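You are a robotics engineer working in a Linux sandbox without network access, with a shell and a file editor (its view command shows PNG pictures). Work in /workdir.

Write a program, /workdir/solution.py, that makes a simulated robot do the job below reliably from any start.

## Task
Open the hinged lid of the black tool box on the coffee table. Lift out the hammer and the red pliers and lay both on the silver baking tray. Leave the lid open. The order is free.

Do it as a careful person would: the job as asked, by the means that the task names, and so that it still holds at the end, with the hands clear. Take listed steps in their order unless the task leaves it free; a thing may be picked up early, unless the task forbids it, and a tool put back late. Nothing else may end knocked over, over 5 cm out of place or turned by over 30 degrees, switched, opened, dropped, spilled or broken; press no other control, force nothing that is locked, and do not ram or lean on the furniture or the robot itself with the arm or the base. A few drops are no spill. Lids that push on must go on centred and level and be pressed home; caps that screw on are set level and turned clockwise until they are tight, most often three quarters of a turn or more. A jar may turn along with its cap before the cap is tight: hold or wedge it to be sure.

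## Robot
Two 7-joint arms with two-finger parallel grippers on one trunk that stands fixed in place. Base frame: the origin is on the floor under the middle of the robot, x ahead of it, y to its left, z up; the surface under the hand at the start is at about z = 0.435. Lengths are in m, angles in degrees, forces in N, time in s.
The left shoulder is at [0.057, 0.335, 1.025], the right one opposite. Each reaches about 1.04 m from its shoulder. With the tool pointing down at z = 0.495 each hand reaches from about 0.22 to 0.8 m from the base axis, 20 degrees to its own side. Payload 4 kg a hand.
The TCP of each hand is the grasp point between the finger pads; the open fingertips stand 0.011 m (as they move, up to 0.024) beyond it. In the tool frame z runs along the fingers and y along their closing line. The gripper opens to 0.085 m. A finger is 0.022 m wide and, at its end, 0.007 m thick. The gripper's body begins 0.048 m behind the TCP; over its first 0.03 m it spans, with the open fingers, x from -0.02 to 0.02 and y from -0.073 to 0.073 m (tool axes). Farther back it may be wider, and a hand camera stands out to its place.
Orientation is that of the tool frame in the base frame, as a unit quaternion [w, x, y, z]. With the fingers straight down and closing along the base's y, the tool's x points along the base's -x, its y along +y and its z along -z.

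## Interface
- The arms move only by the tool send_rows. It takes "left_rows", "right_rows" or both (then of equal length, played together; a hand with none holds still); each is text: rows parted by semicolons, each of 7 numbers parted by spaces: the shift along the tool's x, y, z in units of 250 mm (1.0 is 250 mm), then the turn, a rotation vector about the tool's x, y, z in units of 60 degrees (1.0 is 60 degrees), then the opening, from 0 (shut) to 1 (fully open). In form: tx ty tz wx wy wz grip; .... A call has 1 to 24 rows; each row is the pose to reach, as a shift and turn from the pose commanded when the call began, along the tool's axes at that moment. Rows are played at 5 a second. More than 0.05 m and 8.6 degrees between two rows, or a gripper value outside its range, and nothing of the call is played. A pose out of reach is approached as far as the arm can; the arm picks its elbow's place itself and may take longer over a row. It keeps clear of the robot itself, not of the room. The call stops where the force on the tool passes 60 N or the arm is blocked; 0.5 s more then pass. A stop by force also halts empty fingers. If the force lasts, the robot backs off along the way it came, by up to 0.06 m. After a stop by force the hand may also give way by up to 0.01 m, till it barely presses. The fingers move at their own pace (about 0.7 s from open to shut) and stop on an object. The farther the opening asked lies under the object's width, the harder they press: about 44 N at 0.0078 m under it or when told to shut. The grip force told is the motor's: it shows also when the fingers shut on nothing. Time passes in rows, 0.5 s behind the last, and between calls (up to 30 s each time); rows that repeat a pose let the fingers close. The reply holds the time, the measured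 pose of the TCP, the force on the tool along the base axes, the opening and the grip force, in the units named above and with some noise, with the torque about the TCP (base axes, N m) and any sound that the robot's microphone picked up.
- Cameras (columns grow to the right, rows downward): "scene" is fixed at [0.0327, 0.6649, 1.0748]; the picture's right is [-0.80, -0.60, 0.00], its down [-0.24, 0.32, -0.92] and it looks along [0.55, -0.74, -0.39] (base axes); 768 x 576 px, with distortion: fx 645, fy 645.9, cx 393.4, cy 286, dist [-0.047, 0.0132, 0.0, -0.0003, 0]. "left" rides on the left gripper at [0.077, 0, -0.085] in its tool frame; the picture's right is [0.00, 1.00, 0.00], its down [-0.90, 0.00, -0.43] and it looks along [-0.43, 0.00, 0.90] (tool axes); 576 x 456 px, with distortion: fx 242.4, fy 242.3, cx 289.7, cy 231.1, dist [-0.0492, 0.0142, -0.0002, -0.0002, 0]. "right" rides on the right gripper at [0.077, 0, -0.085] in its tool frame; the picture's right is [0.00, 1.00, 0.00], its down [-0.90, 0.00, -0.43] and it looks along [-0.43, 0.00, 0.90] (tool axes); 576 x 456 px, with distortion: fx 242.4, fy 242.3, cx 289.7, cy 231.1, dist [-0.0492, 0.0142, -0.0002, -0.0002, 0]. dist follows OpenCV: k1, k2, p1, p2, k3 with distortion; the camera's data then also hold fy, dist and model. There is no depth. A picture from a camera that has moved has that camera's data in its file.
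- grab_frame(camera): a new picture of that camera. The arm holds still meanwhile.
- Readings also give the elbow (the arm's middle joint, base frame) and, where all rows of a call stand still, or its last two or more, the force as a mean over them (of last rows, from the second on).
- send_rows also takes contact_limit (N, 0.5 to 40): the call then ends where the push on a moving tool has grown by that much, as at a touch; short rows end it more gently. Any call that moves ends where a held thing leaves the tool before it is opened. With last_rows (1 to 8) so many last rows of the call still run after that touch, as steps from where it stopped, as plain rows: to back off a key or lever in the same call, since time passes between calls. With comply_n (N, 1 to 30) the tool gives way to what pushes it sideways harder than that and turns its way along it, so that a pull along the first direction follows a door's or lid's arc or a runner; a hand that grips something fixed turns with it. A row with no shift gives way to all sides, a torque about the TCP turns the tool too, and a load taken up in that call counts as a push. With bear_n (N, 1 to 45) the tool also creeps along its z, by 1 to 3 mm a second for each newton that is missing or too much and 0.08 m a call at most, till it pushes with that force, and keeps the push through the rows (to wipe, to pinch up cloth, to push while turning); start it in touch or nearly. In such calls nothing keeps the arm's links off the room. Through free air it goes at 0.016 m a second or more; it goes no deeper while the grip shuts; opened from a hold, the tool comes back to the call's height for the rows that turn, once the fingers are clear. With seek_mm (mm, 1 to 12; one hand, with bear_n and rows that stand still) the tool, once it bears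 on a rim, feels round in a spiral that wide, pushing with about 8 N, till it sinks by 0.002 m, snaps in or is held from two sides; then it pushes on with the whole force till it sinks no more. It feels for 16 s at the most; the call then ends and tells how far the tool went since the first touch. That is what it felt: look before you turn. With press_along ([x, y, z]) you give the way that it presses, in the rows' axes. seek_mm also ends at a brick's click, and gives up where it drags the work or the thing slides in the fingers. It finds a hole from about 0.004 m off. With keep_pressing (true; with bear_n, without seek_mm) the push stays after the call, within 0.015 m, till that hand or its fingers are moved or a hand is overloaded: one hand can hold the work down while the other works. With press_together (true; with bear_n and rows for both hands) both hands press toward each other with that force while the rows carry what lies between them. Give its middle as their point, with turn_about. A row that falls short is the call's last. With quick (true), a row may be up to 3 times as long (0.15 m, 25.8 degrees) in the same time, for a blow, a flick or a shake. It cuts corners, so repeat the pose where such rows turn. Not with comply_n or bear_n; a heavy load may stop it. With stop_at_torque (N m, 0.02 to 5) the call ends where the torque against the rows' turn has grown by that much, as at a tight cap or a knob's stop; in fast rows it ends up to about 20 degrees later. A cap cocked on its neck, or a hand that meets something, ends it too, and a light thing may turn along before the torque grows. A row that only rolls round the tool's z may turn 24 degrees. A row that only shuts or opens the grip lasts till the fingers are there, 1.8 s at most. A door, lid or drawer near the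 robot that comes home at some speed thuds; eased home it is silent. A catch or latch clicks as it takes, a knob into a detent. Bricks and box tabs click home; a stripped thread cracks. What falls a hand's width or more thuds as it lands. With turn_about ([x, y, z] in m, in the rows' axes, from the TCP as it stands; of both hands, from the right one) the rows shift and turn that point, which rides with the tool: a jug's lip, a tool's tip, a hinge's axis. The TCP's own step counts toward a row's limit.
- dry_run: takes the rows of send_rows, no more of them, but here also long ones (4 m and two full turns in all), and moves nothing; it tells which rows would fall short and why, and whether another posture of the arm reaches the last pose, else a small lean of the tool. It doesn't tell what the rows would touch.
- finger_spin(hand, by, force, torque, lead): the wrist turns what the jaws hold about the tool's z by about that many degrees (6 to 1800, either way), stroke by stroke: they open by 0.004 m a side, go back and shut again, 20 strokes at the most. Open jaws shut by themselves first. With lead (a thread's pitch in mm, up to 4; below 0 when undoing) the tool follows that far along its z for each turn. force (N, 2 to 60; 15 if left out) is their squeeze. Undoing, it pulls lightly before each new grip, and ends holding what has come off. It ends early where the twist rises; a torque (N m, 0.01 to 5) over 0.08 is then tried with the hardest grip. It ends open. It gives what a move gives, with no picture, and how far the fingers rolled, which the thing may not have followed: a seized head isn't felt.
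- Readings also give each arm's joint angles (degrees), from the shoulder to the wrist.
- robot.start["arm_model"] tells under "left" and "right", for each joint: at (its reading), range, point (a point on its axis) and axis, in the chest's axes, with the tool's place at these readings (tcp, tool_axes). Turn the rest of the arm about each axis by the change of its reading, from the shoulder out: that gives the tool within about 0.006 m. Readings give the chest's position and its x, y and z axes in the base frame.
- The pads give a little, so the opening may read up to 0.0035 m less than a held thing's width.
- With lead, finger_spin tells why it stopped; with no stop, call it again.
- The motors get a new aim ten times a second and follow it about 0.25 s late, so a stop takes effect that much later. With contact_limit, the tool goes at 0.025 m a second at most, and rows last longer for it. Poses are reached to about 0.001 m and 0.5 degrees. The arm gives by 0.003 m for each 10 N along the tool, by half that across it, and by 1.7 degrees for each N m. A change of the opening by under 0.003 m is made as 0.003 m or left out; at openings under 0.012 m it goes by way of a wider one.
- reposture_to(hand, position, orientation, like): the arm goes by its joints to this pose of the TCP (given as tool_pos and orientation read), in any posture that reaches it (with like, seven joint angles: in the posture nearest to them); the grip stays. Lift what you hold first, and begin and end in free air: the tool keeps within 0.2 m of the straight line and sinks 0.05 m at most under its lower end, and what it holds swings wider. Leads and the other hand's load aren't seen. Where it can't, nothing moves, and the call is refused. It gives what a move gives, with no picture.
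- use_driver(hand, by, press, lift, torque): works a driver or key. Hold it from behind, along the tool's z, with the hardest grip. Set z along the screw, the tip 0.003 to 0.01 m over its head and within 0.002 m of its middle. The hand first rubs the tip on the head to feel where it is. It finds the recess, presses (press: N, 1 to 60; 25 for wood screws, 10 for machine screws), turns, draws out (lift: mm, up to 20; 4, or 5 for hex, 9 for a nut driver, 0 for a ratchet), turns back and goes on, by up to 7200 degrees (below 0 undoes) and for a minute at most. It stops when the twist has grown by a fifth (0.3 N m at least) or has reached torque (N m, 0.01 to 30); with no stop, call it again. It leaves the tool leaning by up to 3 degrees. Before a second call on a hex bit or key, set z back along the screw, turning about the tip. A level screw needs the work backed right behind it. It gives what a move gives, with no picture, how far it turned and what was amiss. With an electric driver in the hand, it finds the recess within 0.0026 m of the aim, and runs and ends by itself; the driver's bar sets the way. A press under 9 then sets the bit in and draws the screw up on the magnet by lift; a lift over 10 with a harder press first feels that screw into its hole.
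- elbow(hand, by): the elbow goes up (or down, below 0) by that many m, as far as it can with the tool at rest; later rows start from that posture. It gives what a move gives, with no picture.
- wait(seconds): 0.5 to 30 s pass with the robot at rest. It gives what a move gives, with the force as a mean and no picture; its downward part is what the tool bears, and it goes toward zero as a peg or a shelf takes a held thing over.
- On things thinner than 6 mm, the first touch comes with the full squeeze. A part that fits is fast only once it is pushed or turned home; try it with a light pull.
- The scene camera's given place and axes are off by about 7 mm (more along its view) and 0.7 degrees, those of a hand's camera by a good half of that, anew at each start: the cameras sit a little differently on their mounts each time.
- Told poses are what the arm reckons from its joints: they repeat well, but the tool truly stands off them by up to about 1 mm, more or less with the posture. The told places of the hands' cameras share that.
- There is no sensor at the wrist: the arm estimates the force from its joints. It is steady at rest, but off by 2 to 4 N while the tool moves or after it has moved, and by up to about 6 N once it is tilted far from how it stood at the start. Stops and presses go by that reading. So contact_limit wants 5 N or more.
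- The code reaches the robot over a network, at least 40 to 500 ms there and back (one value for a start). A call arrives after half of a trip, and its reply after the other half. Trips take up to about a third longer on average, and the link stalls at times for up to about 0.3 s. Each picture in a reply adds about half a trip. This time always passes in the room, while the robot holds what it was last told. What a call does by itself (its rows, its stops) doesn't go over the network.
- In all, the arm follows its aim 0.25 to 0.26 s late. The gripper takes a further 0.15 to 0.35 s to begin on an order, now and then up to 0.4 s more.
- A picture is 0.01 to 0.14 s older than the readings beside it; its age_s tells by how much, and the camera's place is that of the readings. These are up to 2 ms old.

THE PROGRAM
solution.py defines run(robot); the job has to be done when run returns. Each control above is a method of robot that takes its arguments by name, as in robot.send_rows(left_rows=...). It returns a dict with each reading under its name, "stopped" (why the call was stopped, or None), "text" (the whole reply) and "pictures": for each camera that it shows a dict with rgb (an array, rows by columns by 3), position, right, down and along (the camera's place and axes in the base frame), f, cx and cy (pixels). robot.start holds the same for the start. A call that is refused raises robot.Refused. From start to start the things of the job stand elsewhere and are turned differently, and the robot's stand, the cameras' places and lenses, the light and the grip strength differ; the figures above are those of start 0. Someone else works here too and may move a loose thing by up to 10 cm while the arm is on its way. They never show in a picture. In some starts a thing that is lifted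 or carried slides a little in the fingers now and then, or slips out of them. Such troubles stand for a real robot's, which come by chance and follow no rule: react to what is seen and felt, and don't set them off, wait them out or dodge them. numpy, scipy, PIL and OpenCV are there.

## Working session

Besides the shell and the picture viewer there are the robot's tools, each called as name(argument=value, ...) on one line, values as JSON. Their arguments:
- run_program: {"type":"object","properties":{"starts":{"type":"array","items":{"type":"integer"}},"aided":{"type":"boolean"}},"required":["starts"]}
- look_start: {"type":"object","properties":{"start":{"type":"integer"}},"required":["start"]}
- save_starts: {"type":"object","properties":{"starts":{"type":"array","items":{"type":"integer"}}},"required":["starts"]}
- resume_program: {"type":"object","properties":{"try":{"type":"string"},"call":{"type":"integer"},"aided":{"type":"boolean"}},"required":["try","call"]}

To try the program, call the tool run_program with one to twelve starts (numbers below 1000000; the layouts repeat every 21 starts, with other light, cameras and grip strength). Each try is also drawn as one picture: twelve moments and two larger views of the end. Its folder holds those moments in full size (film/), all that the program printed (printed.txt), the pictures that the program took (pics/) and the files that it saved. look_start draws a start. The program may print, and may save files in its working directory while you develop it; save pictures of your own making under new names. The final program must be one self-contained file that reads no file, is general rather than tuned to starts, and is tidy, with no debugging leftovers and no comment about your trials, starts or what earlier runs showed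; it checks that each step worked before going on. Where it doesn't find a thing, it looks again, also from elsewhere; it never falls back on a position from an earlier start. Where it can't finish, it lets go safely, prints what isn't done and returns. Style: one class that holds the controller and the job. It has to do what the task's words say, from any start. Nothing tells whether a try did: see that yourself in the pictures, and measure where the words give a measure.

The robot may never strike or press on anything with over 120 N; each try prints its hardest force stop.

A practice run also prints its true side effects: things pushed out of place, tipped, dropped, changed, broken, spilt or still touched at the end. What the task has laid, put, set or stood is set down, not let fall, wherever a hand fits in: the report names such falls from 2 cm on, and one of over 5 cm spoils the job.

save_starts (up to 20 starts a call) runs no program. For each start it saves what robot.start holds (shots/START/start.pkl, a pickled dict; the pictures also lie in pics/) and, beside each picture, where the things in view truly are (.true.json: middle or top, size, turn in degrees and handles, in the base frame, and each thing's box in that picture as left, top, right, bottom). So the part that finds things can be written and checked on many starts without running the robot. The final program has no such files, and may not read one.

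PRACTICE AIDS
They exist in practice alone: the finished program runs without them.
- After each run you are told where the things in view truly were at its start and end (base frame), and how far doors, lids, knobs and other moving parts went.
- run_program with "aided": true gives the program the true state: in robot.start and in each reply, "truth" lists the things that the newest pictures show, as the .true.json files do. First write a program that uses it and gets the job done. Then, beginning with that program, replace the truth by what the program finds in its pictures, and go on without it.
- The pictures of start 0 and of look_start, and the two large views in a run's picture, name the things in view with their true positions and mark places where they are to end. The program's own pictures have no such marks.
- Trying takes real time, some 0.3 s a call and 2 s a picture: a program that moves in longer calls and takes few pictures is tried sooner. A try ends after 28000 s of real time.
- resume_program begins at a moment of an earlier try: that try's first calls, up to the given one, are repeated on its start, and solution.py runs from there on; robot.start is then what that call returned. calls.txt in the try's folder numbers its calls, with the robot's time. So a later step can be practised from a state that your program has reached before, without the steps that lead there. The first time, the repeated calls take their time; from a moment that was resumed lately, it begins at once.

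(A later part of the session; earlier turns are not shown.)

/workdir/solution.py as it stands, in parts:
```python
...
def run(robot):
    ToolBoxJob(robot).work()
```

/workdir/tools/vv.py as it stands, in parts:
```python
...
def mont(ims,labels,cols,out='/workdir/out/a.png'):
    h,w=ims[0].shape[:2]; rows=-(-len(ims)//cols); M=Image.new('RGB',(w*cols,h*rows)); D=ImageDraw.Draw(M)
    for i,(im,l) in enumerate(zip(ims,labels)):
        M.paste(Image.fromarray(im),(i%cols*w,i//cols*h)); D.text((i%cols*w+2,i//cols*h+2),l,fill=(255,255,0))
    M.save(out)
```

```bash
cd /workdir && sed -n 820,1107p solution.py
```

```text
    def holder_at(self, place):
        """The box or the tray, if the place lies in it."""
        for holder, (half, _) in self.FLOORS.items():
            if holder in self.places and (np.abs(self.to_place(self.places[holder], place)[:2]) < half).all():
                return holder
        return None

    def floor_at(self, place):
        holder = self.holder_at(place)
        return self.FLOORS[holder][1] if holder else self.TABLE

    def tool_shape(self, name):
        """A tool as balls (x, y, z, radius) in its own frame."""
        x, y, radius = np.array(self.BODY[name]).T
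        points = self.opened(x + 1j * y, self.spreads[name])
        return np.c_[points.real, points.imag, radius, radius]

    def body(self, name, place):
        return self.posed(self.tool_shape(name), self.placed(place, (0.0, 0.0, self.floor_at(place)), np.eye(3)))

    def floor_margin(self, holder, balls):
        """How far the balls lie inside the flat floor of the box or the tray."""
        offset = np.abs(self.to_place(self.places[holder], balls[:, :3])[:, :2])
        return float((self.FLOORS[holder][0] - offset - balls[:, 3:]).min())

    def other_tools(self, name):
        bodies = [self.body(other, self.places[other]) for other in self.BODY if other != name and other in self.places]
        return np.vstack(bodies + [np.empty((0, 4))])

    @staticmethod
    def apart(balls, others):
        return (cdist(balls[:, :3], others[:, :3]) - balls[:, 3:] - others[:, 3]).min(initial=1.0)

    def on_tray(self, name):
        body = self.body(name, self.places[name])
        return self.floor_margin('tray', body) > -0.01 and self.apart(body, self.other_tools(name)) > -0.006

    def holding_pose(self, place, grasp):
        position, rotation = self.placed(place, *grasp.pose)
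        return position + (0.0, 0.0, self.floor_at(place)), rotation

    def held_place(self, pose, grasp):
        """The place under a tool that is held in a hand at the pose."""
        rotation = pose[1] @ grasp.pose[1].T
        return np.array([*(pose[0] - rotation @ grasp.pose[0])[:2], self.rotvec(rotation)[2]])

    def room_along(self, balls, ways):
        """Least distance from the box of balls that ride with the hand along the ways."""
        poses = self.between(ways[0], ways[1:], 0.02, 20.0)
        return self.clearance(np.vstack([self.posed(balls, pose) for pose in poses]))

    def approach(self, grasp, place, laden):
        """(cost, ways) from high above down to a tool's place, slanting where the lid overhangs; None if blocked."""
        pose, shape = self.holding_pose(place, grasp), self.hand_shape(grasp.hand, grasp.gap)
        if (self.stretch(grasp.hand, [pose]) == np.inf or self.clearance(self.posed(shape, pose)) < 0.004
                or self.apart(self.posed(shape, pose), self.other_tools(grasp.tool)) < 0.002):
            return None
        if laden:
            position, rotation = grasp.pose
            shape = np.vstack([shape, self.posed(self.tool_shape(grasp.tool), (-position @ rotation, rotation.T))])
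        inside, back = self.holder_at(place) == 'box', -self.box_axes()[1]
        least, ample = (0.004, 0.011) if inside else (0.01, 0.035)
        options = []
        for high, low in ((0.0, 0.0), (0.05, 0.0), (0.09, 0.025), (0.15, 0.06))[:1 if inside else 4]:
            ways = [self.shifted(self.raised(pose, self.SAFE), high * back),
                    self.shifted(self.raised(pose, self.HOVER), low * back), pose]
            room, stretch = self.room_along(shape, ways), self.stretch(grasp.hand, ways)
            if room > least and stretch < np.inf:
                options.append((5.0 * high + stretch + max(0.0, ample - room) / (ample - least), ways))
            if room > ample:
                break
        return min(options, key=lambda option: option[0], default=None)

    def grasps(self, name, place, secure):
        """(cost, grasp, ways down to it) for a tool at a place. Secure grasps are deep enough to carry it high."""
        found = []
        for hand, (x, y, yaw, gap, width), flip, pitch in itertools.product(
                self.HANDS, self.GRIPS[name], (0, 180), (0, -9, 9, -17, 17, -25, 25)):
            options, point = [], self.opened(complex(x, y), self.spreads[name])
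            for roll in (0, -4, 4, -8, 8, -12, 12, -16, 16, -24, 24):
                rotation = (self.turn('z', yaw + np.sign(y) * self.spreads[name]) @ self.turn('x', roll)
                            @ self.turn('y', pitch) @ self.DOWN @ self.turn('z', flip))
                tips = np.array([point.real, point.imag, np.abs(rotation[2, :2]) @ (0.011, gap / 2 + 0.007)])
                grasp = Grasp(hand, name, (tips - rotation[:, 2] * self.tip_reach(gap), rotation), gap, width)
                depth = self.WAIST[name] - tips[2] + 0.007 * abs(rotation[2, 0])
                cost = pitch ** 2 / 700.0 + roll ** 2 / 400.0
                if depth > (0.004 if secure else -0.002) and all(cost < option[0] for option in options):
                    down = self.approach(grasp, place, secure)
                    options += [(cost + down[0], grasp, down[1])] if down else []
            found += sorted(options, key=lambda option: option[0])[:1]
        return found

    @staticmethod
    def pinch(margin, ample):
        """The cost of a margin that is less than ample; it grows steeply in the last centimetre."""
        return max(0.0, ample - margin) / 0.025 + max(0.0, 0.01 - margin) / 0.004

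    def empty_tray_places(self, name):
        """(cost, place, body) of the places where a tool would fit if it were alone on the tray."""
        tray, found = self.places['tray'], []
        for x, y, yaw in itertools.product(np.linspace(-0.105, 0.105, 7), np.linspace(-0.075, 0.075, 11),
                                           range(0, 360, 15)):
            if abs(self.wrap(tray[2] + yaw - self.places[name][2])) < 120.0:
                place = np.array([*self.from_place(tray, (x, y, 0.0))[:2], tray[2] + yaw])
                body = self.body(name, place)
                edge = self.floor_margin('tray', body)
                if edge > -0.002:
                    found.append((self.pinch(edge, 0.028) + abs(self.wrap(yaw, 180.0)) / 60.0, place, body))
        return found

    def tray_places(self, name):
        """(cost, place) of the places on the tray that are clear of the other tool, or leave room for it."""
        other, found = next(tool for tool in self.BODY if tool != name), []
        rivals, ample = [self.other_tools(name)], 0.035
        if other in self.places and self.holder_at(self.places[other]) != 'tray':
            rivals, ample = [body for cost, _, body in self.empty_tray_places(other) if cost < 2.5], 0.06
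        for cost, place, body in self.empty_tray_places(name):
            room = max((self.apart(body, rival) for rival in rivals), default=1.0) - 0.004
            if room > 0.0:
                found.append((cost + self.pinch(room, ample), place))
        return found

    def relay_places(self, name):
        """(cost, place) of the places in the box from which a tool can be brought to the tray."""
        box, found, goals, onward = self.places['box'], [], self.tray_places(name), {}
        along = box[2] + 180.0 * round((self.places[name][2] - box[2]) / 180.0)
        for x, y, yaw in itertools.product(*self.RELAYS[name]):
            place = np.array([*self.from_place(box, (x, y, 0.0))[:2], along + yaw])
            body = self.body(name, place)
            if (self.floor_margin('box', body) < 0.008 or self.apart(body, self.other_tools(name)) < 0.008
                    or self.distance(place, self.places[name]) < 0.01):
                continue
            best = np.inf
            for cost, grasp, _ in self.grasps(name, place, True):
                key = grasp.hand, grasp.pose[1].tobytes()
                if cost < best and key not in onward:
                    onward[key] = min((put[0] for put in self.puts(grasp, None, goals, False)), default=np.inf)
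                best = min(best, cost + onward.get(key, np.inf))
            found.append((best + 3.0 * abs(x) + abs(yaw) / 100.0, place))
        return found

    def puts(self, grasp, start, goals, hop):
        """(cost, ways from the start to the goal, ways up from there) for the best of the goals."""
        best, ranked = [], []
        for cost, place in goals:
            ranked.append((cost + self.stretch(grasp.hand, [self.holding_pose(place, grasp)]), cost, place))
        for least, cost, place in sorted(ranked, key=lambda entry: entry[0]):
            if least == np.inf or len(best) >= 4 and least > best[3][0]:
                break
            down = self.approach(grasp, place, not hop)
            if down is None:
                continue
            ways = down[1]
            if hop:
                ways = [self.shifted(pose, (0.0, 0.0, self.HOP)) for pose in (start, ways[2])] + ways[2:]
                if self.room_along(self.hand_shape(grasp.hand, grasp.gap), ways) < 0.004:
                    continue
            best = sorted(best + [(cost + down[0], ways, down[1][1::-1])], key=lambda option: option[0])
        return best

    def carries(self, name, start, goals, hop):
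        """Options to take a tool at a place and set it down at one of the goals, by a low hop or over the lid."""
        options = []
        for cost, grasp, down in self.grasps(name, start, not hop):
            for more, ways, up in self.puts(grasp, down[2], goals, hop)[:2]:
                ways = down + ways + up if hop else down + down[:1] + ways
                options.append((cost + more, grasp.hand, ways, grasp))
        return options

    def holds(self, grasp):
        return self.grip[grasp.hand] == 0.0 and 0.55 * grasp.width < self.gap(grasp.hand) < 1.5 * grasp.width

    def pick(self, grasp, hover):
        """Go down to a tool, fingertips on the floor, and shut on it. False if it is not there."""
        hand, name = grasp.hand, grasp.tool
        self.set_gap(hand, grasp.gap)
        if not (self.go(hand, [hover]) and self.stayed(name, hand, follow=True)):
            return False
        pose = self.holding_pose(self.places[name], grasp)
        if self.creep(hand, [self.shifted(pose, (0.0, 0.0, 0.006))]):
            self.feel(hand, (0.0, 0.0, -0.01))
        if self.stayed(name, hand) and self.is_at(hand, pose, 0.02):
            self.set_gap(hand, 0.0)
        return self.holds(grasp)

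    def set_down(self, grasp, pose):
        """Lower the tool in the hand until it is borne, then let go. False if it is not borne or was lost."""
        hand = grasp.hand
        self.creep(hand, [self.shifted(pose, (0.0, 0.0, 0.012))])
        for limit in (8.0, 12.0):
            borne = self.holds(grasp) and self.feel(hand, (0.0, 0.0, pose[0][2] - 0.015 - self.pose(hand)[0][2]), limit)
            if self.pose(hand)[0][2] < pose[0][2] + 0.004:
                break
        if not (borne and self.holds(grasp) and self.is_at(hand, pose, 0.025)):
            return False
        self.set_gap(hand, grasp.gap)
        return True

    def carry(self, grasp, goals, hop):
        """Carry the tool in the hand to one of the goals and set it down there.

        Gives whether it was, and the ways up from where the hand then is.
        """
        hand = grasp.hand
        for _, ways, up in self.puts(grasp, self.holding_pose(self.places[grasp.tool], grasp), goals, hop):
            if self.can_follow(hand, ways, self.WEIGHT[grasp.tool]):
                over = self.creep(hand, ways[:2]) if hop else self.go(hand, ways[:2]) and self.stayed('tray', hand)
                return over and self.set_down(grasp, ways[2]), up
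        return False, []

    def transfer(self, name):
        """One attempt to bring a tool from where it was seen to the tray. True if it was set down there.

        A tool in the box that cannot be taken securely, or by an arm that reaches the tray, is
        only moved to a better place in the box.
        """
        boxed, weight = self.holder_at(self.places[name]) == 'box', self.WEIGHT[name]
        for holder, hop in (('tray', False), ('box', True)) if boxed else (('tray', True), ('tray', False)):
            goals = self.tray_places(name) if holder == 'tray' else self.relay_places(name)
            option = self.choose(self.carries(name, self.places[name], goals, hop), (0.0, 0.0, -weight))
            if option:
                break
        else:
            return False
        _, hand, (high, hover, *_), grasp = option
        done, up = False, [hover, high]
        if self.pick(grasp, hover):
            taken = self.pose(hand)
            if hop or self.creep(hand, [hover], weight + 12.0) and self.go(hand, [high]):
                done, ways = self.carry(grasp, goals, hop)
                up = ways or up
            if self.holds(grasp):
                if not hop:
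                    self.go(hand, [pose for pose in up if pose[0][2] > self.pose(hand)[0][2]] + [high, hover])
                self.creep(hand, [self.shifted(taken, (0.0, 0.0, self.HOP))])
                self.set_down(grasp, taken)
                up = [hover, high]
            self.places[name] = self.held_place(self.pose(hand), grasp)
        self.set_gap(hand, grasp.gap)
        if self.pose(hand)[0][2] < self.HOVER - 0.05:
            self.nudge(hand, (0.0, 0.0, 0.025))
        self.go(hand, [pose for pose in up if pose[0][2] > self.pose(hand)[0][2]], 0.03)
        return done and holder == 'tray'

    # ------------------------------------------------------------- the job

    def open_lid(self):
        for push in (30.0, 30.0, 36.0, 42.0, 45.0):
            if not self.find('box'):
                return False
            if self.lid_angle == self.LID_OPEN:
                return True
            if self.free_catch('right', 'left', push) and self.find('box') and self.lid_angle != self.LID_OPEN:
                self.swing_lid('right')
        return self.find('box') and self.lid_angle == self.LID_OPEN

    def bring(self, name):
        """See to it that a tool lies on the tray, and was set down there rather than dropped."""
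        for _ in range(6):
            if not self.find(name):
                return False
            if name in self.laid and self.on_tray(name):
                return True
            self.laid.discard(name)
            if self.transfer(name):
                self.laid.add(name)
        return self.find(name) and name in self.laid and self.on_tray(name)

    def go_through(self):
        """Do each step that is not yet done. Gives what is still amiss."""
        if not self.open_lid():
            return ['the lid is not open, and the tools are still in the box']
        return ['the %s could not be laid on the tray' % name for name in self.BODY if not self.bring(name)]

    def work(self):
        self.look_round()
        amiss = ['the tray was not found, so nothing was touched']
        if self.find('tray'):
            self.go_through()
            amiss = self.go_through()
        for hand in self.HANDS:
            self.park(hand)
        print('Not done: ' + '; '.join(amiss) + '.' if amiss else 'Done.')


def run(robot):
    ToolBoxJob(robot).work()
```

```bash
cd /workdir && ls runs/044_start202 runs/044_start202/pics && head -c 3000 runs/044_start202/calls.txt && cat tools/mont.py
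```

```text
runs/044_start202:
calls.txt
film
film.png
pics
printed.txt
solution.py

runs/044_start202/pics:
000_left.json
000_left.png
000_right.json
000_right.png
000_scene.json
000_scene.png
005_right.json
005_right.png
013_left.json
013_left.png
022_right.json
022_right.png
033_left.json
033_left.png
055_left.json
055_left.png
065_right.json
065_right.png
085_left.json
085_left.png
089_left.json
089_left.png
096_left.json
096_left.png
101_left.json
101_left.png
109_left.json
109_left.png
125_right.json
125_right.png
132_left.json
132_left.png
138_left.json
138_left.png
142_left.json
142_left.png
156_left.json
156_left.png
162_left.json
162_left.png
166_left.json
166_left.png
176_left.json
176_left.png
182_left.json
182_left.png
186_left.json
186_left.png
196_left.json
196_left.png
201_left.json
201_left.png
206_left.json
206_left.png
213_left.json
213_left.png
228_right.json
228_right.png
235_left.json
235_left.png
241_right.json
241_right.png
246_right.json
246_right.png
1 8.5 s reposture_to
2 8.6 s dry_run
3 9.3 s send_rows
4 9.4 s grab_frame
5 21.1 s reposture_to
6 21.2 s dry_run
7 33.0 s reposture_to
8 33.0 s dry_run
9 33.8 s send_rows
10 33.9 s grab_frame
11 36.9 s send_rows
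12 41.3 s reposture_to
13 41.3 s dry_run
14 49.6 s reposture_to
15 49.7 s dry_run
16 51.4 s send_rows
17 51.5 s grab_frame
18 57.0 s send_rows
19 57.8 s send_rows
20 61.5 s send_rows
21 62.2 s send_rows
22 71.4 s reposture_to
23 71.6 s dry_run
24 73.3 s send_rows
25 73.4 s grab_frame
26 78.9 s send_rows
27 79.7 s send_rows
28 82.7 s send_rows
29 84.8 s send_rows
30 90.2 s send_rows
31 93.4 s send_rows
32 94.3 s send_rows
33 95.5 s send_rows
34 97.9 s send_rows
35 100.8 s send_rows
36 109.2 s reposture_to
37 109.2 s dry_run
38 113.1 s reposture_to
39 113.2 s dry_run
40 114.0 s send_rows
41 114.0 s grab_frame
42 118.1 s send_rows
43 133.2 s reposture_to
44 133.2 s dry_run
45 139.4 s reposture_to
46 139.5 s dry_run
47 141.4 s send_rows
48 141.4 s grab_frame
49 142.7 s send_rows
50 146.8 s send_rows
51 148.2 s send_rows
52 150.1 s send_rows
53 152.5 s send_rows
54 154.9 s send_rows
55 157.3 s send_rows
56 159.0 s send_rows
57 160.2 s send_rows
58 162.4 s send_rows
59 164.9 s send_rows
60 171.8 s reposture_to
61 171.9 s dry_run
62 176.2 s reposture_to
63 176.3 s dry_run
64 177.0 s send_rows
65 177.1 s grab_frame
66 180.0 s reposture_to
67 180.1 s dry_run
68 180.8 s send_rows
69 180.9 s grab_frame
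70 197.5 s reposture_to
71 197.6 s dry_run
72 199.0 s send_rows
73 201.1 s send_rows
74 201.2 s grab_frame
75 206.7 s send_rows
76 208.8 s send_rows
77 210.8 s send_rows
78 210.8 s grab_frame
79 212.4 s send_rows
80 217.8 s send_rows
81 220.2 s send_rows
82 222.3 s send_rows
83 222.4 s dry_run
84 226.1 s send_rows
85 226.1 s grab_frame
86 231.6 s send_rows
87 233.6 s send_rows
88 235.8 s send_rows
89 237.1 s send_rows
90 237.9 s send_rows
91 239.1 s send_rows
92 242.5 s send_rows
93 249.3 s reposture_to
94 249.3 s dry_run
95 264.9 s reposture_to
96 265.0 s dry_run
97 266.4 s send_rows
98 266.4 s grab_frame
99 279.1 s reposture_to
100 279.2 s dry_run
101 283.4 s reposture_to
102 283.5 s dry_run
103 284.9 s send_rows
104 284.9 s grab_frame
105 300.8 s reposture_to
106 300.9 s dry_run
107 302.3 s send_rows
108 304.2 s send_rows
109 304.3 s grab_frame
110 309.8 s send_rows
111 311.7 s send_rows
112 313.8 s send_rows
113 313.9 s grab_frame
114 315.3 s send_rows
115 315.4 s dry_run
116 319.0 s send_rows
117 320.5 s send_rows
118 323.2 s send_rows
119 324.3 s send_rows
120 325.1 s send_rows
121 326.4 s send_rows
122 329.5 s send_rows
123 331.6 s reposture_to
124 331.7 s dry_run
125 333.6 s send_rows
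126 333.7 s grab_frame
127 345.6 s reposture_to
128 345.7 s dry_run
129 347.3 s send_rows
130 349.2 s send_rows
131 349.2 s grab_frame
132 354.7 s send_rows
133 356.9 s send_rows
134 359.0 s send_rows
135 359.1 s grab_frame
136 360.3 s send_rows
137 363.1 s send_rows
138 364.5 s send_rows
139 365.6 s send_rows
140 368.6 s send_rows
141 371.5 s reposture_to
142 37import sys
from PIL import Image, ImageDraw
out=sys.argv[1]; cols=int(sys.argv[2]); w=int(sys.argv[3]); fs=sys.argv[4:]
h=int(w*0.79)
W=Image.new('RGB',(cols*w,((len(fs)+cols-1)//cols)*h))
for i,f in enumerate(fs):
    im=Image.open(f).convert('RGB'); s=min(w/im.width,h/im.height); im=im.resize((int(im.width*s),int(im.height*s)),Image.LANCZOS)
    ImageDraw.Draw(im).text((4,4),'/'.join(f.split('/')[-3:]),fill=(255,255,0))
    W.paste(im,((i%cols)*w,(i//cols)*h))
W.save(out,quality=92)
```

```bash
cd /workdir && python3 tools/mont.py out/m202.jpg 7 280 $(ls runs/044_start202/pics/*.png | tail -n +12) && python3 tools/mont.py out/m203.jpg 7 280 $(ls runs/044_start203/pics/*.png | tail -n +12) && for s in 044_start199 044_start202 044_start203 044_start204 044_start206 044_start207 044_start209 045_start211 045_start217 045_start218; do echo -n "$s: "; awk '{printf "%s ", substr($4,1,1)=="s"?"s":(substr($4,1,1)=="g"?"G":(substr($4,1,1)=="r"?"R":""))}' runs/$s/calls.txt | tr -d ' ' ; echo; done
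```

```text
044_start199: RsGRRsGsRsGssssRsGssssssssssRRsGsRsGsssssssssssRRsGRsGRRssGsssGsssssGsssssssRsGRsGRRssGsssGssssssssRsGRRssGsssGsssssGsssssssRsGRsGRsGRsGR
044_start202: RsGRRsGsRRsGssssRsGssssssssssRRsGsRRsGsssssssssssRRsGRsGRssGsssGsssssGsssssssRRsGRRsGRssGsssGssssssssRsGRssGsssGsssssRsGRssGsssGsssssRsGRssGsssGsssssGsssssssRRsGRRsGRRsGRsGR
044_start203: RsGRRsGsRRsGssssRsGssssssssssRRsGsRRsGsssssssssssRRsGRsGRssGsssGsssssGsssssssRRsGRRsGRssGsssGssssssssRsGRRssGsssGsssRRsGRssGsssGssssssssRsGRRssGsssGsssssGsssssssRsGRRsGRRsGRsGR
044_start204: RsGRRsGsRRsGssssRsGssssssssssRRsGsRRsGsssssssssssRRsGRsGRssGsssGsssssGssssssssRRsGRRsGRssGsssGssssssssRsGRssGsssGsssRsGRssGsssGsssssGsssssssRRsGRRsGRRsGRsGR
044_start206: RsGRRsGsRRsGssssRsGssssssssssRRsGsRRsGsssssssssssRRsGRsGRRssGsssGsssssGsssssssRsGRRsGRssGsssGssssssssRsGRRssGsssGsssssRRsGRRssGsssGsssssGsssssssRsGRRsGRRsGRsGR
044_start207: RsGRRsGsRRsGssssRsGssssssssssRRsGsRRsGsssssssssssRRsGRsGRRssGsssGsssssGsssssssRsGRRsGRssGsssGssssssssRsGRRssGsssGsssRRsGRRssGsssGsssssGsssssssRsGRRsGRRsGRsGR
044_start209: RsGRRsGsRRsGssssRsGssssssssssRRsGsRsGsssssssssssRRsGRsGRssGsssGsssssGssssssssRsGRsGRssGsssGssssssssRsGRRssGsssGsssssRsGRssGsssGsssssGsssssssRsGRsGRsGRsGR
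045_start211: RsGRRsGsRRsGssssRsGssssssssssRRsGsRRsGsssssssssssRRsGRsGRssGsssGsssssGsssssssRsGRsGRssGsssGssssssssRsGRssGsssGsssRsGRssGsssGsssssGsssssssRsGRsGRsGRsGR
045_start217: RsGRRsGsRRsGssssRsGssssssssssRRsGsRRsGsssssssssssRRsGRsGRRssGsssGsssssGssssssssRsGRRsGRssGsssGssssssssRsGRRssGsssGsssRRsGRssGsssGsssssGsssssssRRsGRRsGRRsGRsGR
045_start218: RsGRRsGsRRsGssssRsGssssssssssRRsGsRRsGsssssssssssRRsGRsGRRssGsssGsssssGsssssssRsGRRsGRssGsssGssssssssRsGRRssGsssGsssRRsGRRssGsssGsssssGsssssssRsGRRsGRRsGRsGR
```

View /workdir/out/m202.jpg

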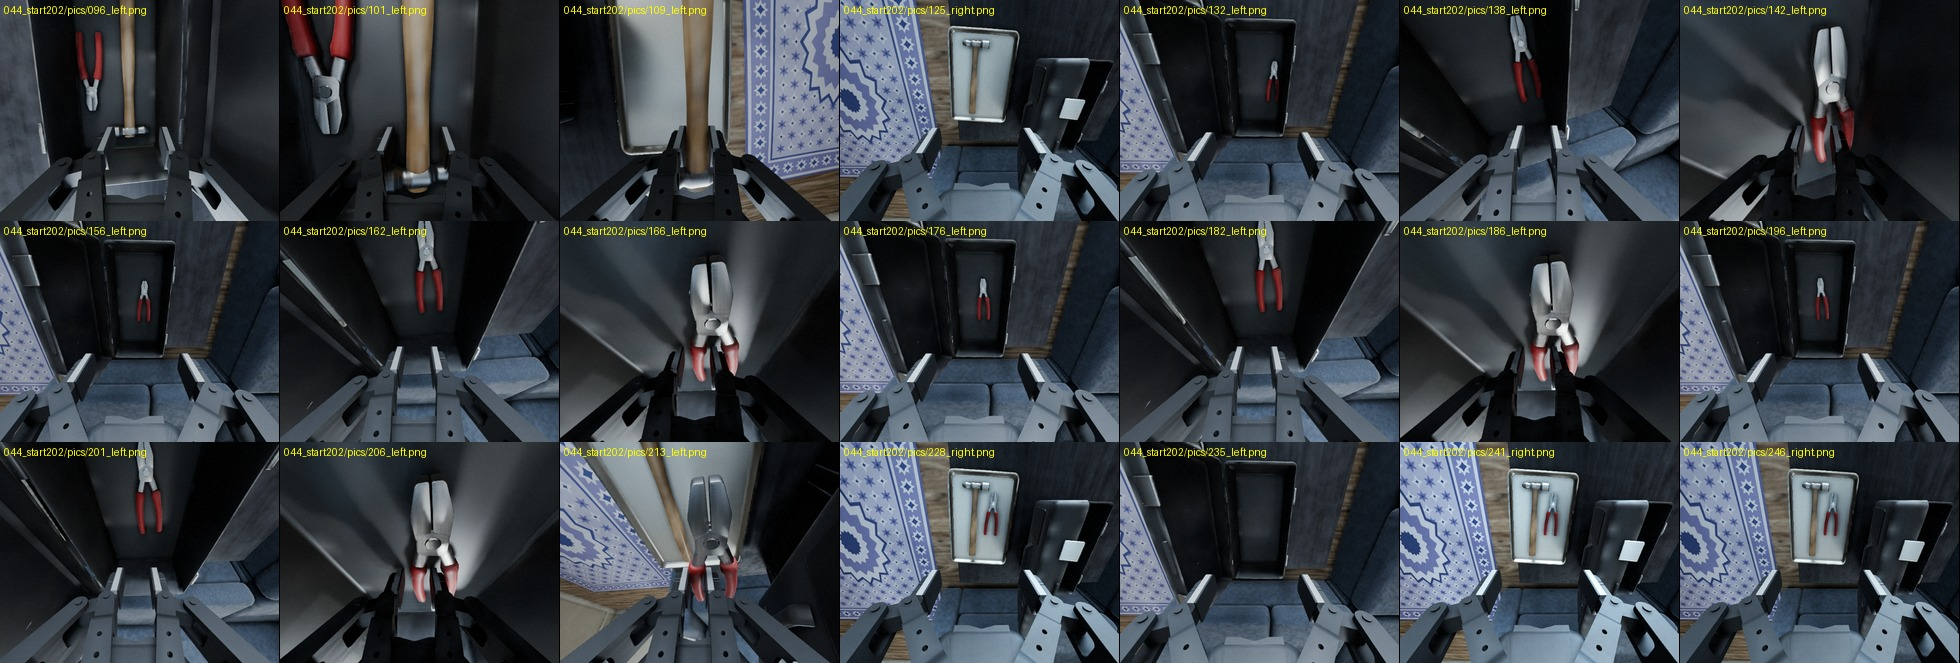

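```bash
cd /workdir && python3 - <<'E'
import glob,subprocess
rows=[]
for s,first in (('044_start203',18),('044_start204',18),('044_start207',18),('045_start211',18),('045_start217',18),('045_start218',18)):
    fs=sorted(glob.glob('runs/%s/pics/*.png'%s))
    rows+=fs[first:first+6]
subprocess.run(['python3','tools/mont.py','out/mA.jpg','6','320']+rows)
rows=[]
for s,first in (('044_start206',18),('044_start209',18)):
    fs=sorted(glob.glob('runs/%s/pics/*.png'%s))
    rows+=fs[first:first+6]
subprocess.run(['python3','tools/mont.py','out/mB.jpg','6','320']+rows)
E
grep -n "def stayed" -A32 solution.py
```

```text
693:    def stayed(self, name, hand, follow=False):
694-        """A close look before a touch. False if the thing seems to have been moved; else its place may follow the look.
695-
696-        A thing that was doubted, and then found at the same place again, is taken to be there.
697-        """
698-        place = self.places[name]
699-        fits = self.fits(name, self.view(hand), place, 0.012, place[2] + np.arange(-4, 5, 2), [self.spreads[name]])
700-        fit = max(fits, key=lambda fit: fit.part)
701-        if fit.part > 1.0:
702-            if follow:
703-                self.believe(name, fit)
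704-            return True
705-        before, self.doubted[name] = self.doubted.get(name), place
706-        return before is not None and self.distance(before, place) < 0.015
707-
708-    # ------------------------------------------------------------- the lid
709-
710-    def box_axes(self):
711-        """The box's hinge line and front, and the sign of its end that is nearer to the robot."""
712-        along, front, _ = self.turn('z', self.places['box'][2]).T
713-        return along, front, -np.sign(along[:2] @ self.places['box'][:2])
714-
715-    def wall_pose(self, side, along, finger, rotation):
716-        """A point of the open hand just under the rim, a little way off the box's front (side 1) or back (-1)."""
717-        point = np.array([along, side * (self.BOX_HALF[1] + 0.026), self.RIM - 0.005])
718-        return self.placed(self.places['box'], point - rotation @ finger, rotation)
719-
720-    def touch_wall(self, options, inward, load):
721-        """Set the fingertips against a wall. Gives the option taken, or None if the wall is not where it was seen."""
722-        self.set_gap(options[0][1], self.OPENING)
723-        option = self.choose(options, load)
724-        if option is None:
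725-            return None
```

View /workdir/out/mA.jpg

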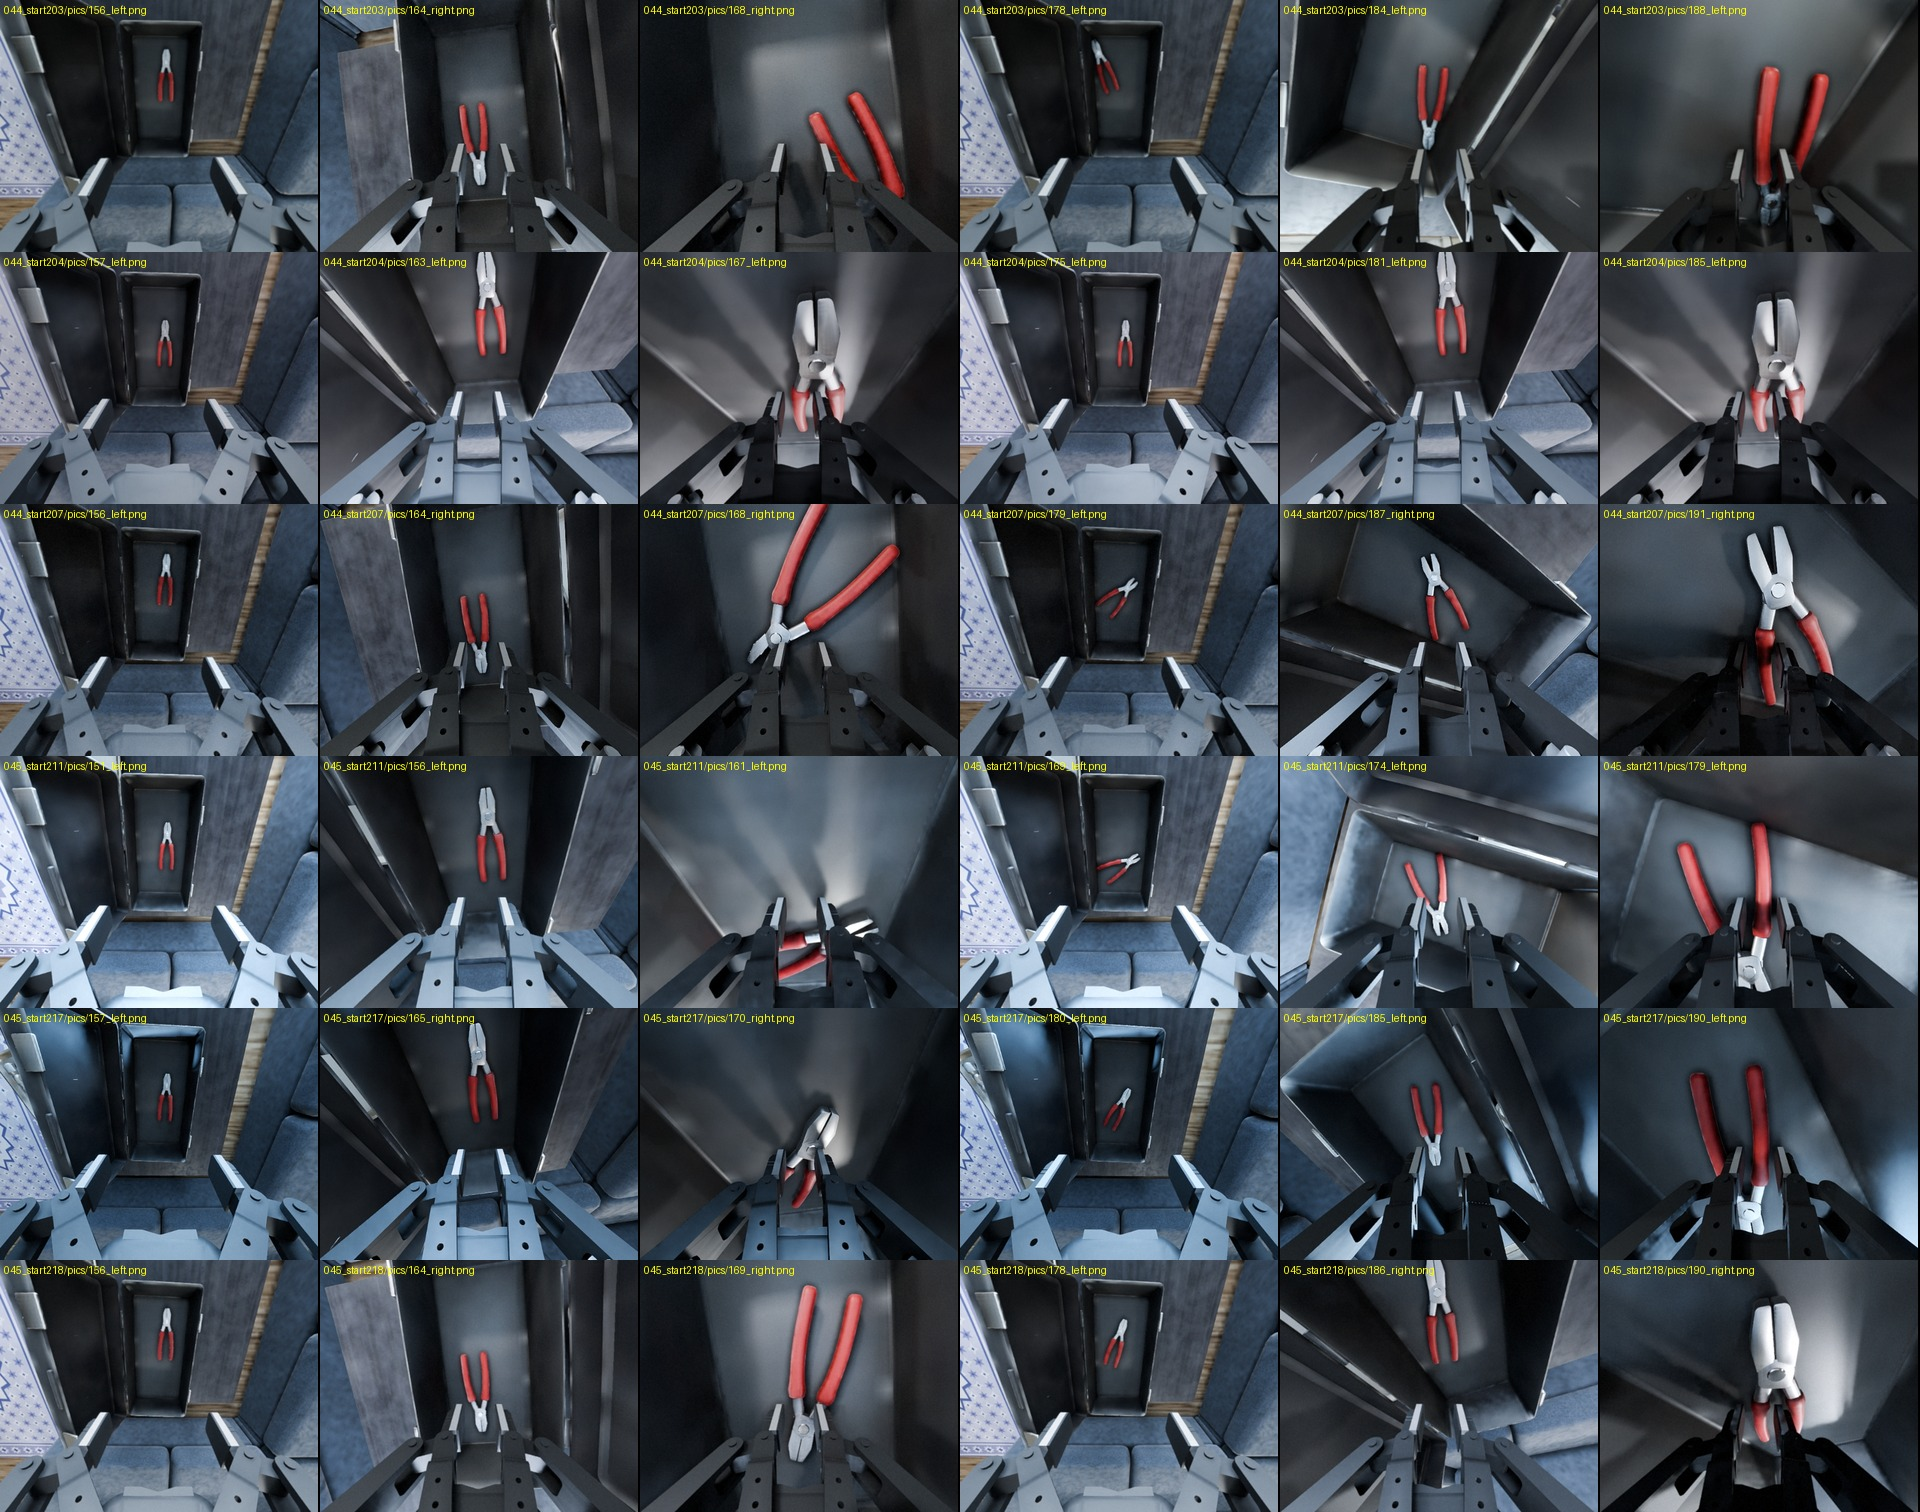

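View /workdir/out/mB.jpg

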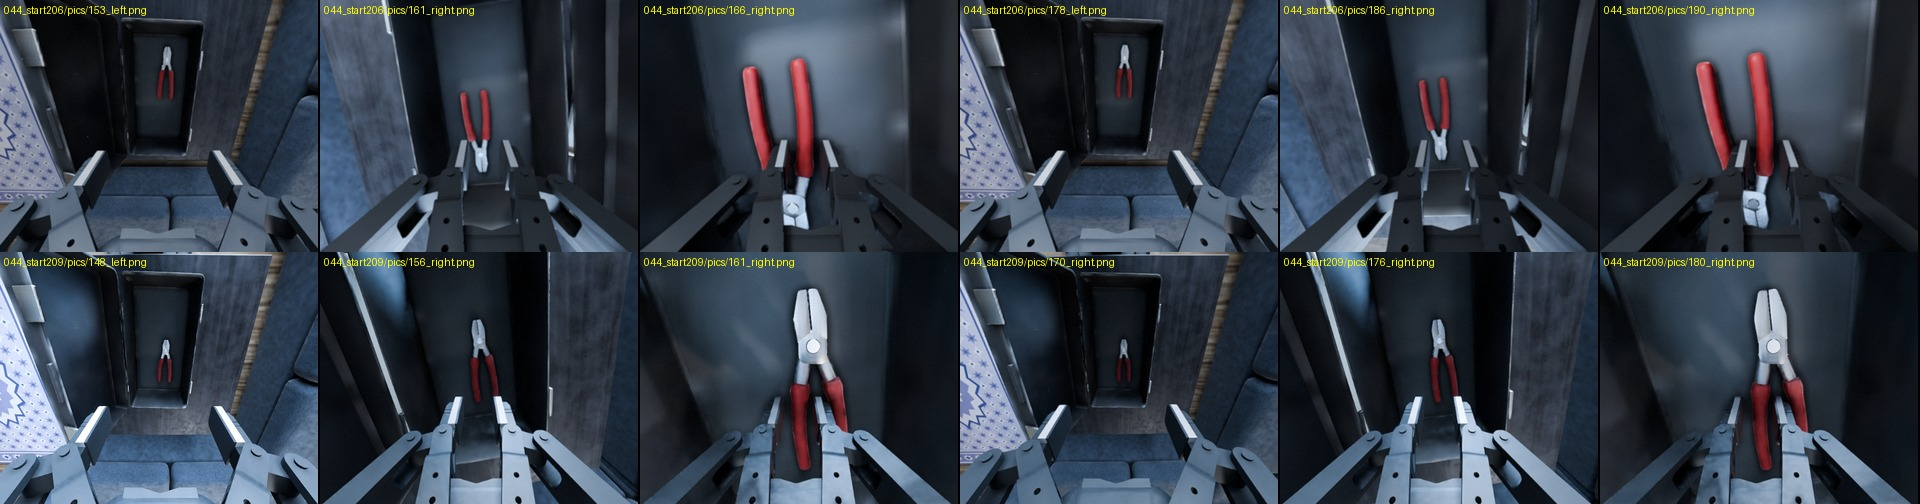

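```bash
cd /workdir && for s in 044_start202 044_start206 044_start209; do echo "== $s"; python3 - <<E
import re
L=[l.split() for l in open('runs/$s/calls.txt')]
seq=''.join({'send_rows':'s','grab_frame':'G','reposture_to':'R','dry_run':'d'}.get(l[3],'?') for l in L)
for m in re.finditer('GsssssR',seq):
    i=m.start()
    print([(l[0],l[1],l[3]) for l in L[i:i+7]])
E
done; sed -n 1,3p runs/044_start206/calls.txt
```

```text
== 044_start202
[('135', '359.1', 'grab_frame'), ('136', '360.3', 'send_rows'), ('137', '363.1', 'send_rows'), ('138', '364.5', 'send_rows'), ('139', '365.6', 'send_rows'), ('140', '368.6', 'send_rows'), ('141', '371.5', 'reposture_to')]
[('153', '399.0', 'grab_frame'), ('154', '400.4', 'send_rows'), ('155', '403.4', 'send_rows'), ('156', '404.8', 'send_rows'), ('157', '405.9', 'send_rows'), ('158', '408.7', 'send_rows'), ('159', '411.6', 'reposture_to')]
== 044_start206
[('137', '369.1', 'grab_frame'), ('138', '370.4', 'send_rows'), ('139', '373.1', 'send_rows'), ('140', '374.3', 'send_rows'), ('141', '375.4', 'send_rows'), ('142', '378.2', 'send_rows'), ('143', '384.2', 'reposture_to')]
== 044_start209
[('132', '331.8', 'grab_frame'), ('133', '333.2', 'send_rows'), ('134', '334.6', 'send_rows'), ('135', '335.9', 'send_rows'), ('136', '337.1', 'send_rows'), ('137', '340.0', 'send_rows'), ('138', '341.7', 'reposture_to')]
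1 9.0 s reposture_to
2 9.0 s dry_run
3 9.8 s send_rows
```

```bash
cd /workdir && cat > solution.py <<'E'
def run(robot):
    print(robot.start['stopped'])
    print(robot.start['text'][:900])
E
```

```text
(no output)
```

resume_program(try="044_start202", call=137)

```text
start 202: the program ran to its end; ended at 363 s after 0 calls; force stops 0; side effects: pliers was let fall 5 cm into its place; picture: runs/047_start202/film.png
truly, at the start (base frame, m): tool box lid middle [0.718, 0.161, 0.602], turned to -0.0 degrees (shut 0.0, open 105.0); baking tray middle [0.617, -0.183, 0.444], turned 177.0 degrees
truly, at the end (base frame, m): tool box lid middle [0.718, -0.024, 0.652], turned to 105.0 degrees (shut 0.0, open 105.0); hammer middle [0.613, -0.213, 0.455], turned 176.0 degrees; baking tray middle [0.617, -0.183, 0.444], turned 177.0 degrees; pliers middle [0.71, 0.175, 0.447], turned -178.0 degrees; tool box middle [0.721, 0.15, 0.496], turned 179.0 degrees
truly, parts that move: tool box lid turns from 0 (shut) to 105 (open) degrees: -0 at the start, -0 to 105 on the way, 105 at the end
stopped in row 13 (left hand): the held thing left the tool; the commanded pose is now the measured one
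clock: 363.1
left_tool_pos: [0.7147, 0.1527, 0.5259]
left_orientation: [0.216, 0.069, 0.974, -0.016]
left_force: [0.4, -1.7, -0.8]
left_ft_torque: [0.32, 0.19, 0.22]
left_finger_gap: 0.0
left_gripper_force: 17.6
left_joint angles: [18.8, 80.9, 3.7, 74.1, -119.0, -0.9, -71.7]
left_elbow: [0.4549, 0.2011, 1.091]
right_tool_pos: [0.4204, -0.5199, 0.9602]
right_orientation: [0.001, 0.001, 1.0, 0.002]
right_force: [1.3, -0.5, -2.1]
right_ft_torque: [0.21, 0.27, 0.06]
right_finger_gap: 0.0848
right_gripper_force: 0.0
right_joint angles: [-73.1, 37.4, -72.9, 99.5, -142.5, -71.9, -9.1]
right_elbow: [0.1241, -0.5731, 1.3631]
left joints allow a turn about the tool's z of: [360.0, -160.0]
chest position: [-0.0001, -0.0, 1.0248]
chest axes: [[1.0, 0.0, 0.0], [0.0, 1.0, 0.0], [0.0, 0.0, 1.0]]
stopped in row 13 (left hand): the held thing left the tool; the commanded pose is now the measured one
```

resume_program(try="044_start202", call=155)

```text
start 202: the program ran to its end; ended at 406 s after 0 calls; force stops 0; side effects: pliers/arm is still touched; picture: runs/048_start202/film.png
truly, at the start (base frame, m): tool box lid middle [0.718, 0.161, 0.602], turned to -0.0 degrees (shut 0.0, open 105.0); baking tray middle [0.617, -0.183, 0.444], turned 177.0 degrees
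truly, at the end (base frame, m): tool box lid middle [0.718, -0.024, 0.652], turned to 105.0 degrees (shut 0.0, open 105.0); hammer middle [0.613, -0.213, 0.455], turned 176.0 degrees; baking tray middle [0.617, -0.183, 0.444], turned 177.0 degrees; pliers middle [0.709, 0.173, 0.565], turned -177.0 degrees; tool box middle [0.721, 0.15, 0.497], turned 179.0 degrees
truly, parts that move: tool box lid turns from 0 (shut) to 105 (open) degrees: -0 at the start, -0 to 105 on the way, 105 at the end
None
clock: 406.0
left_tool_pos: [0.71, 0.1484, 0.585]
left_orientation: [0.216, 0.042, 0.975, -0.012]
left_force: [1.6, -1.0, -1.6]
left_ft_torque: [0.15, 0.51, 0.08]
left_finger_gap: 0.0168
left_gripper_force: 24.0
left_joint angles: [17.8, 73.4, -0.3, 79.5, -115.9, -6.0, -75.7]
left_elbow: [0.4459, 0.2121, 1.145]
right_tool_pos: [0.4205, -0.5199, 0.9602]
right_orientation: [0.001, 0.001, 1.0, 0.002]
right_force: [2.4, -0.7, -2.2]
right_ft_torque: [0.26, 0.33, 0.04]
right_finger_gap: 0.0848
right_gripper_force: 0.0
right_joint angles: [-73.1, 37.4, -72.8, 99.5, -142.5, -71.9, -9.1]
right_elbow: [0.1241, -0.5731, 1.3631]
left joints allow a turn about the tool's z of: [260.0, -150.0]
chest position: [-0.0, -0.0, 1.0248]
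chest axes: [[1.0, 0.0, -0.0001], [0.0, 1.0, 0.0], [0.0001, 0.0, 1.0]]
```

resume_program(try="044_start206", call=139)

```text
start 206: the program ran to its end; ended at 373 s after 0 calls; force stops 0; side effects: pliers was let fall 4 cm into its place; picture: runs/049_start206/film.png
truly, at the start (base frame, m): tool box lid middle [0.581, 0.161, 0.602], turned to -0.0 degrees (shut 0.0, open 105.0); baking tray middle [0.604, -0.167, 0.444], turned 166.0 degrees
truly, at the end (base frame, m): tool box lid middle [0.577, -0.02, 0.652], turned to 105.0 degrees (shut 0.0, open 105.0); hammer middle [0.611, -0.155, 0.455], turned -164.0 degrees; baking tray middle [0.604, -0.167, 0.444], turned 166.0 degrees; pliers middle [0.512, 0.178, 0.447], turned 180.0 degrees; tool box middle [0.582, 0.155, 0.496], turned 178.0 degrees
truly, parts that move: tool box lid turns from 0 (shut) to 105 (open) degrees: -0 at the start, -0 to 105 on the way, 105 at the end
stopped in row 12 (right hand): the held thing left the tool; the commanded pose is now the measured one
clock: 373.1
left_tool_pos: [0.4202, 0.5199, 0.9604]
left_orientation: [0.001, 0.003, 1.0, 0.001]
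left_force: [-2.2, -0.6, -0.3]
left_ft_torque: [0.2, -0.42, -0.11]
left_finger_gap: 0.0851
left_gripper_force: 0.0
left_joint angles: [-73.2, 37.8, -73.6, 99.6, -141.9, -72.3, -9.4]
left_elbow: [0.124, 0.575, 1.3611]
right_tool_pos: [0.5177, 0.1583, 0.5248]
right_orientation: [-0.024, 0.985, -0.082, 0.151]
right_force: [-0.2, -1.0, -1.0]
right_ft_torque: [-0.05, -0.01, -0.02]
right_finger_gap: 0.0
right_gripper_force: 20.8
right_joint angles: [44.9, 85.2, -18.0, 60.0, -121.6, -34.9, 77.0]
right_elbow: [0.361, -0.038, 1.0621]
right joints allow a turn about the tool's z of: [280.0, -100.0]
chest position: [-0.0, 0.0001, 1.0247]
chest axes: [[1.0, 0.0, 0.0], [0.0, 1.0, 0.0], [0.0, 0.0, 1.0]]
head pan, tilt: [1.9, 64.4]
stopped in row 12 (right hand): the held thing left the tool; the commanded
```

resume_program(try="044_start209", call=134)

```text
start 209: the program ran to its end; ended at 335 s after 0 calls; force stops 0; side effects: none; picture: runs/050_start209/film.png
truly, at the start (base frame, m): tool box lid middle [0.424, 0.061, 0.602], turned to -0.0 degrees (shut 0.0, open 105.0); baking tray middle [0.402, -0.23, 0.444], turned 7.0 degrees
truly, at the end (base frame, m): tool box lid middle [0.421, -0.119, 0.652], turned to 105.0 degrees (shut 0.0, open 105.0); baking tray middle [0.402, -0.23, 0.444], turned 7.0 degrees; pliers middle [0.488, 0.081, 0.447], turned -180.0 degrees; tool box middle [0.427, 0.055, 0.496], turned 178.0 degrees
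truly, parts that move: tool box lid turns from 0 (shut) to 105 (open) degrees: -0 at the start, -0 to 105 on the way, 105 at the end
stopped in row 5 (right hand): the held thing left the tool; the commanded pose is now the measured one
clock: 334.6
left_tool_pos: [0.4202, 0.5198, 0.9602]
left_orientation: [-0.001, 0.001, 1.0, -0.002]
left_force: [0.2, 0.5, 0.6]
left_ft_torque: [-0.12, -0.09, -0.11]
left_finger_gap: 0.0853
left_gripper_force: 0.1
left_joint angles: [-72.8, 37.5, -72.8, 99.3, -142.5, -72.2, -8.9]
left_elbow: [0.1251, 0.573, 1.3619]
right_tool_pos: [0.4997, 0.0538, 0.4879]
right_orientation: [-0.076, 0.074, 0.994, 0.041]
right_force: [0.3, 0.4, 1.1]
right_ft_torque: [0.12, 0.03, -0.25]
right_finger_gap: 0.0
right_gripper_force: 29.1
right_joint angles: [21.6, 92.3, -35.4, 57.5, -139.0, -44.3, -63.8]
right_elbow: [0.4542, -0.1821, 1.012]
right joints allow a turn about the tool's z of: [130.0, -250.0]
chest position: [-0.0001, 0.0001, 1.0247]
chest axes: [[1.0, 0.0, 0.0], [0.0, 1.0, 0.0], [0.0, 0.0, 1.0]]
stopped in row 5 (right hand): the held thing left the tool; the commanded pose is now the measured on
```

```bash
cd /workdir && cp out/final_v3.py solution.py && md5sum solution.py
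```

```text
16ecf2414408d9af4d521ef9736bd1b7  solution.py
```

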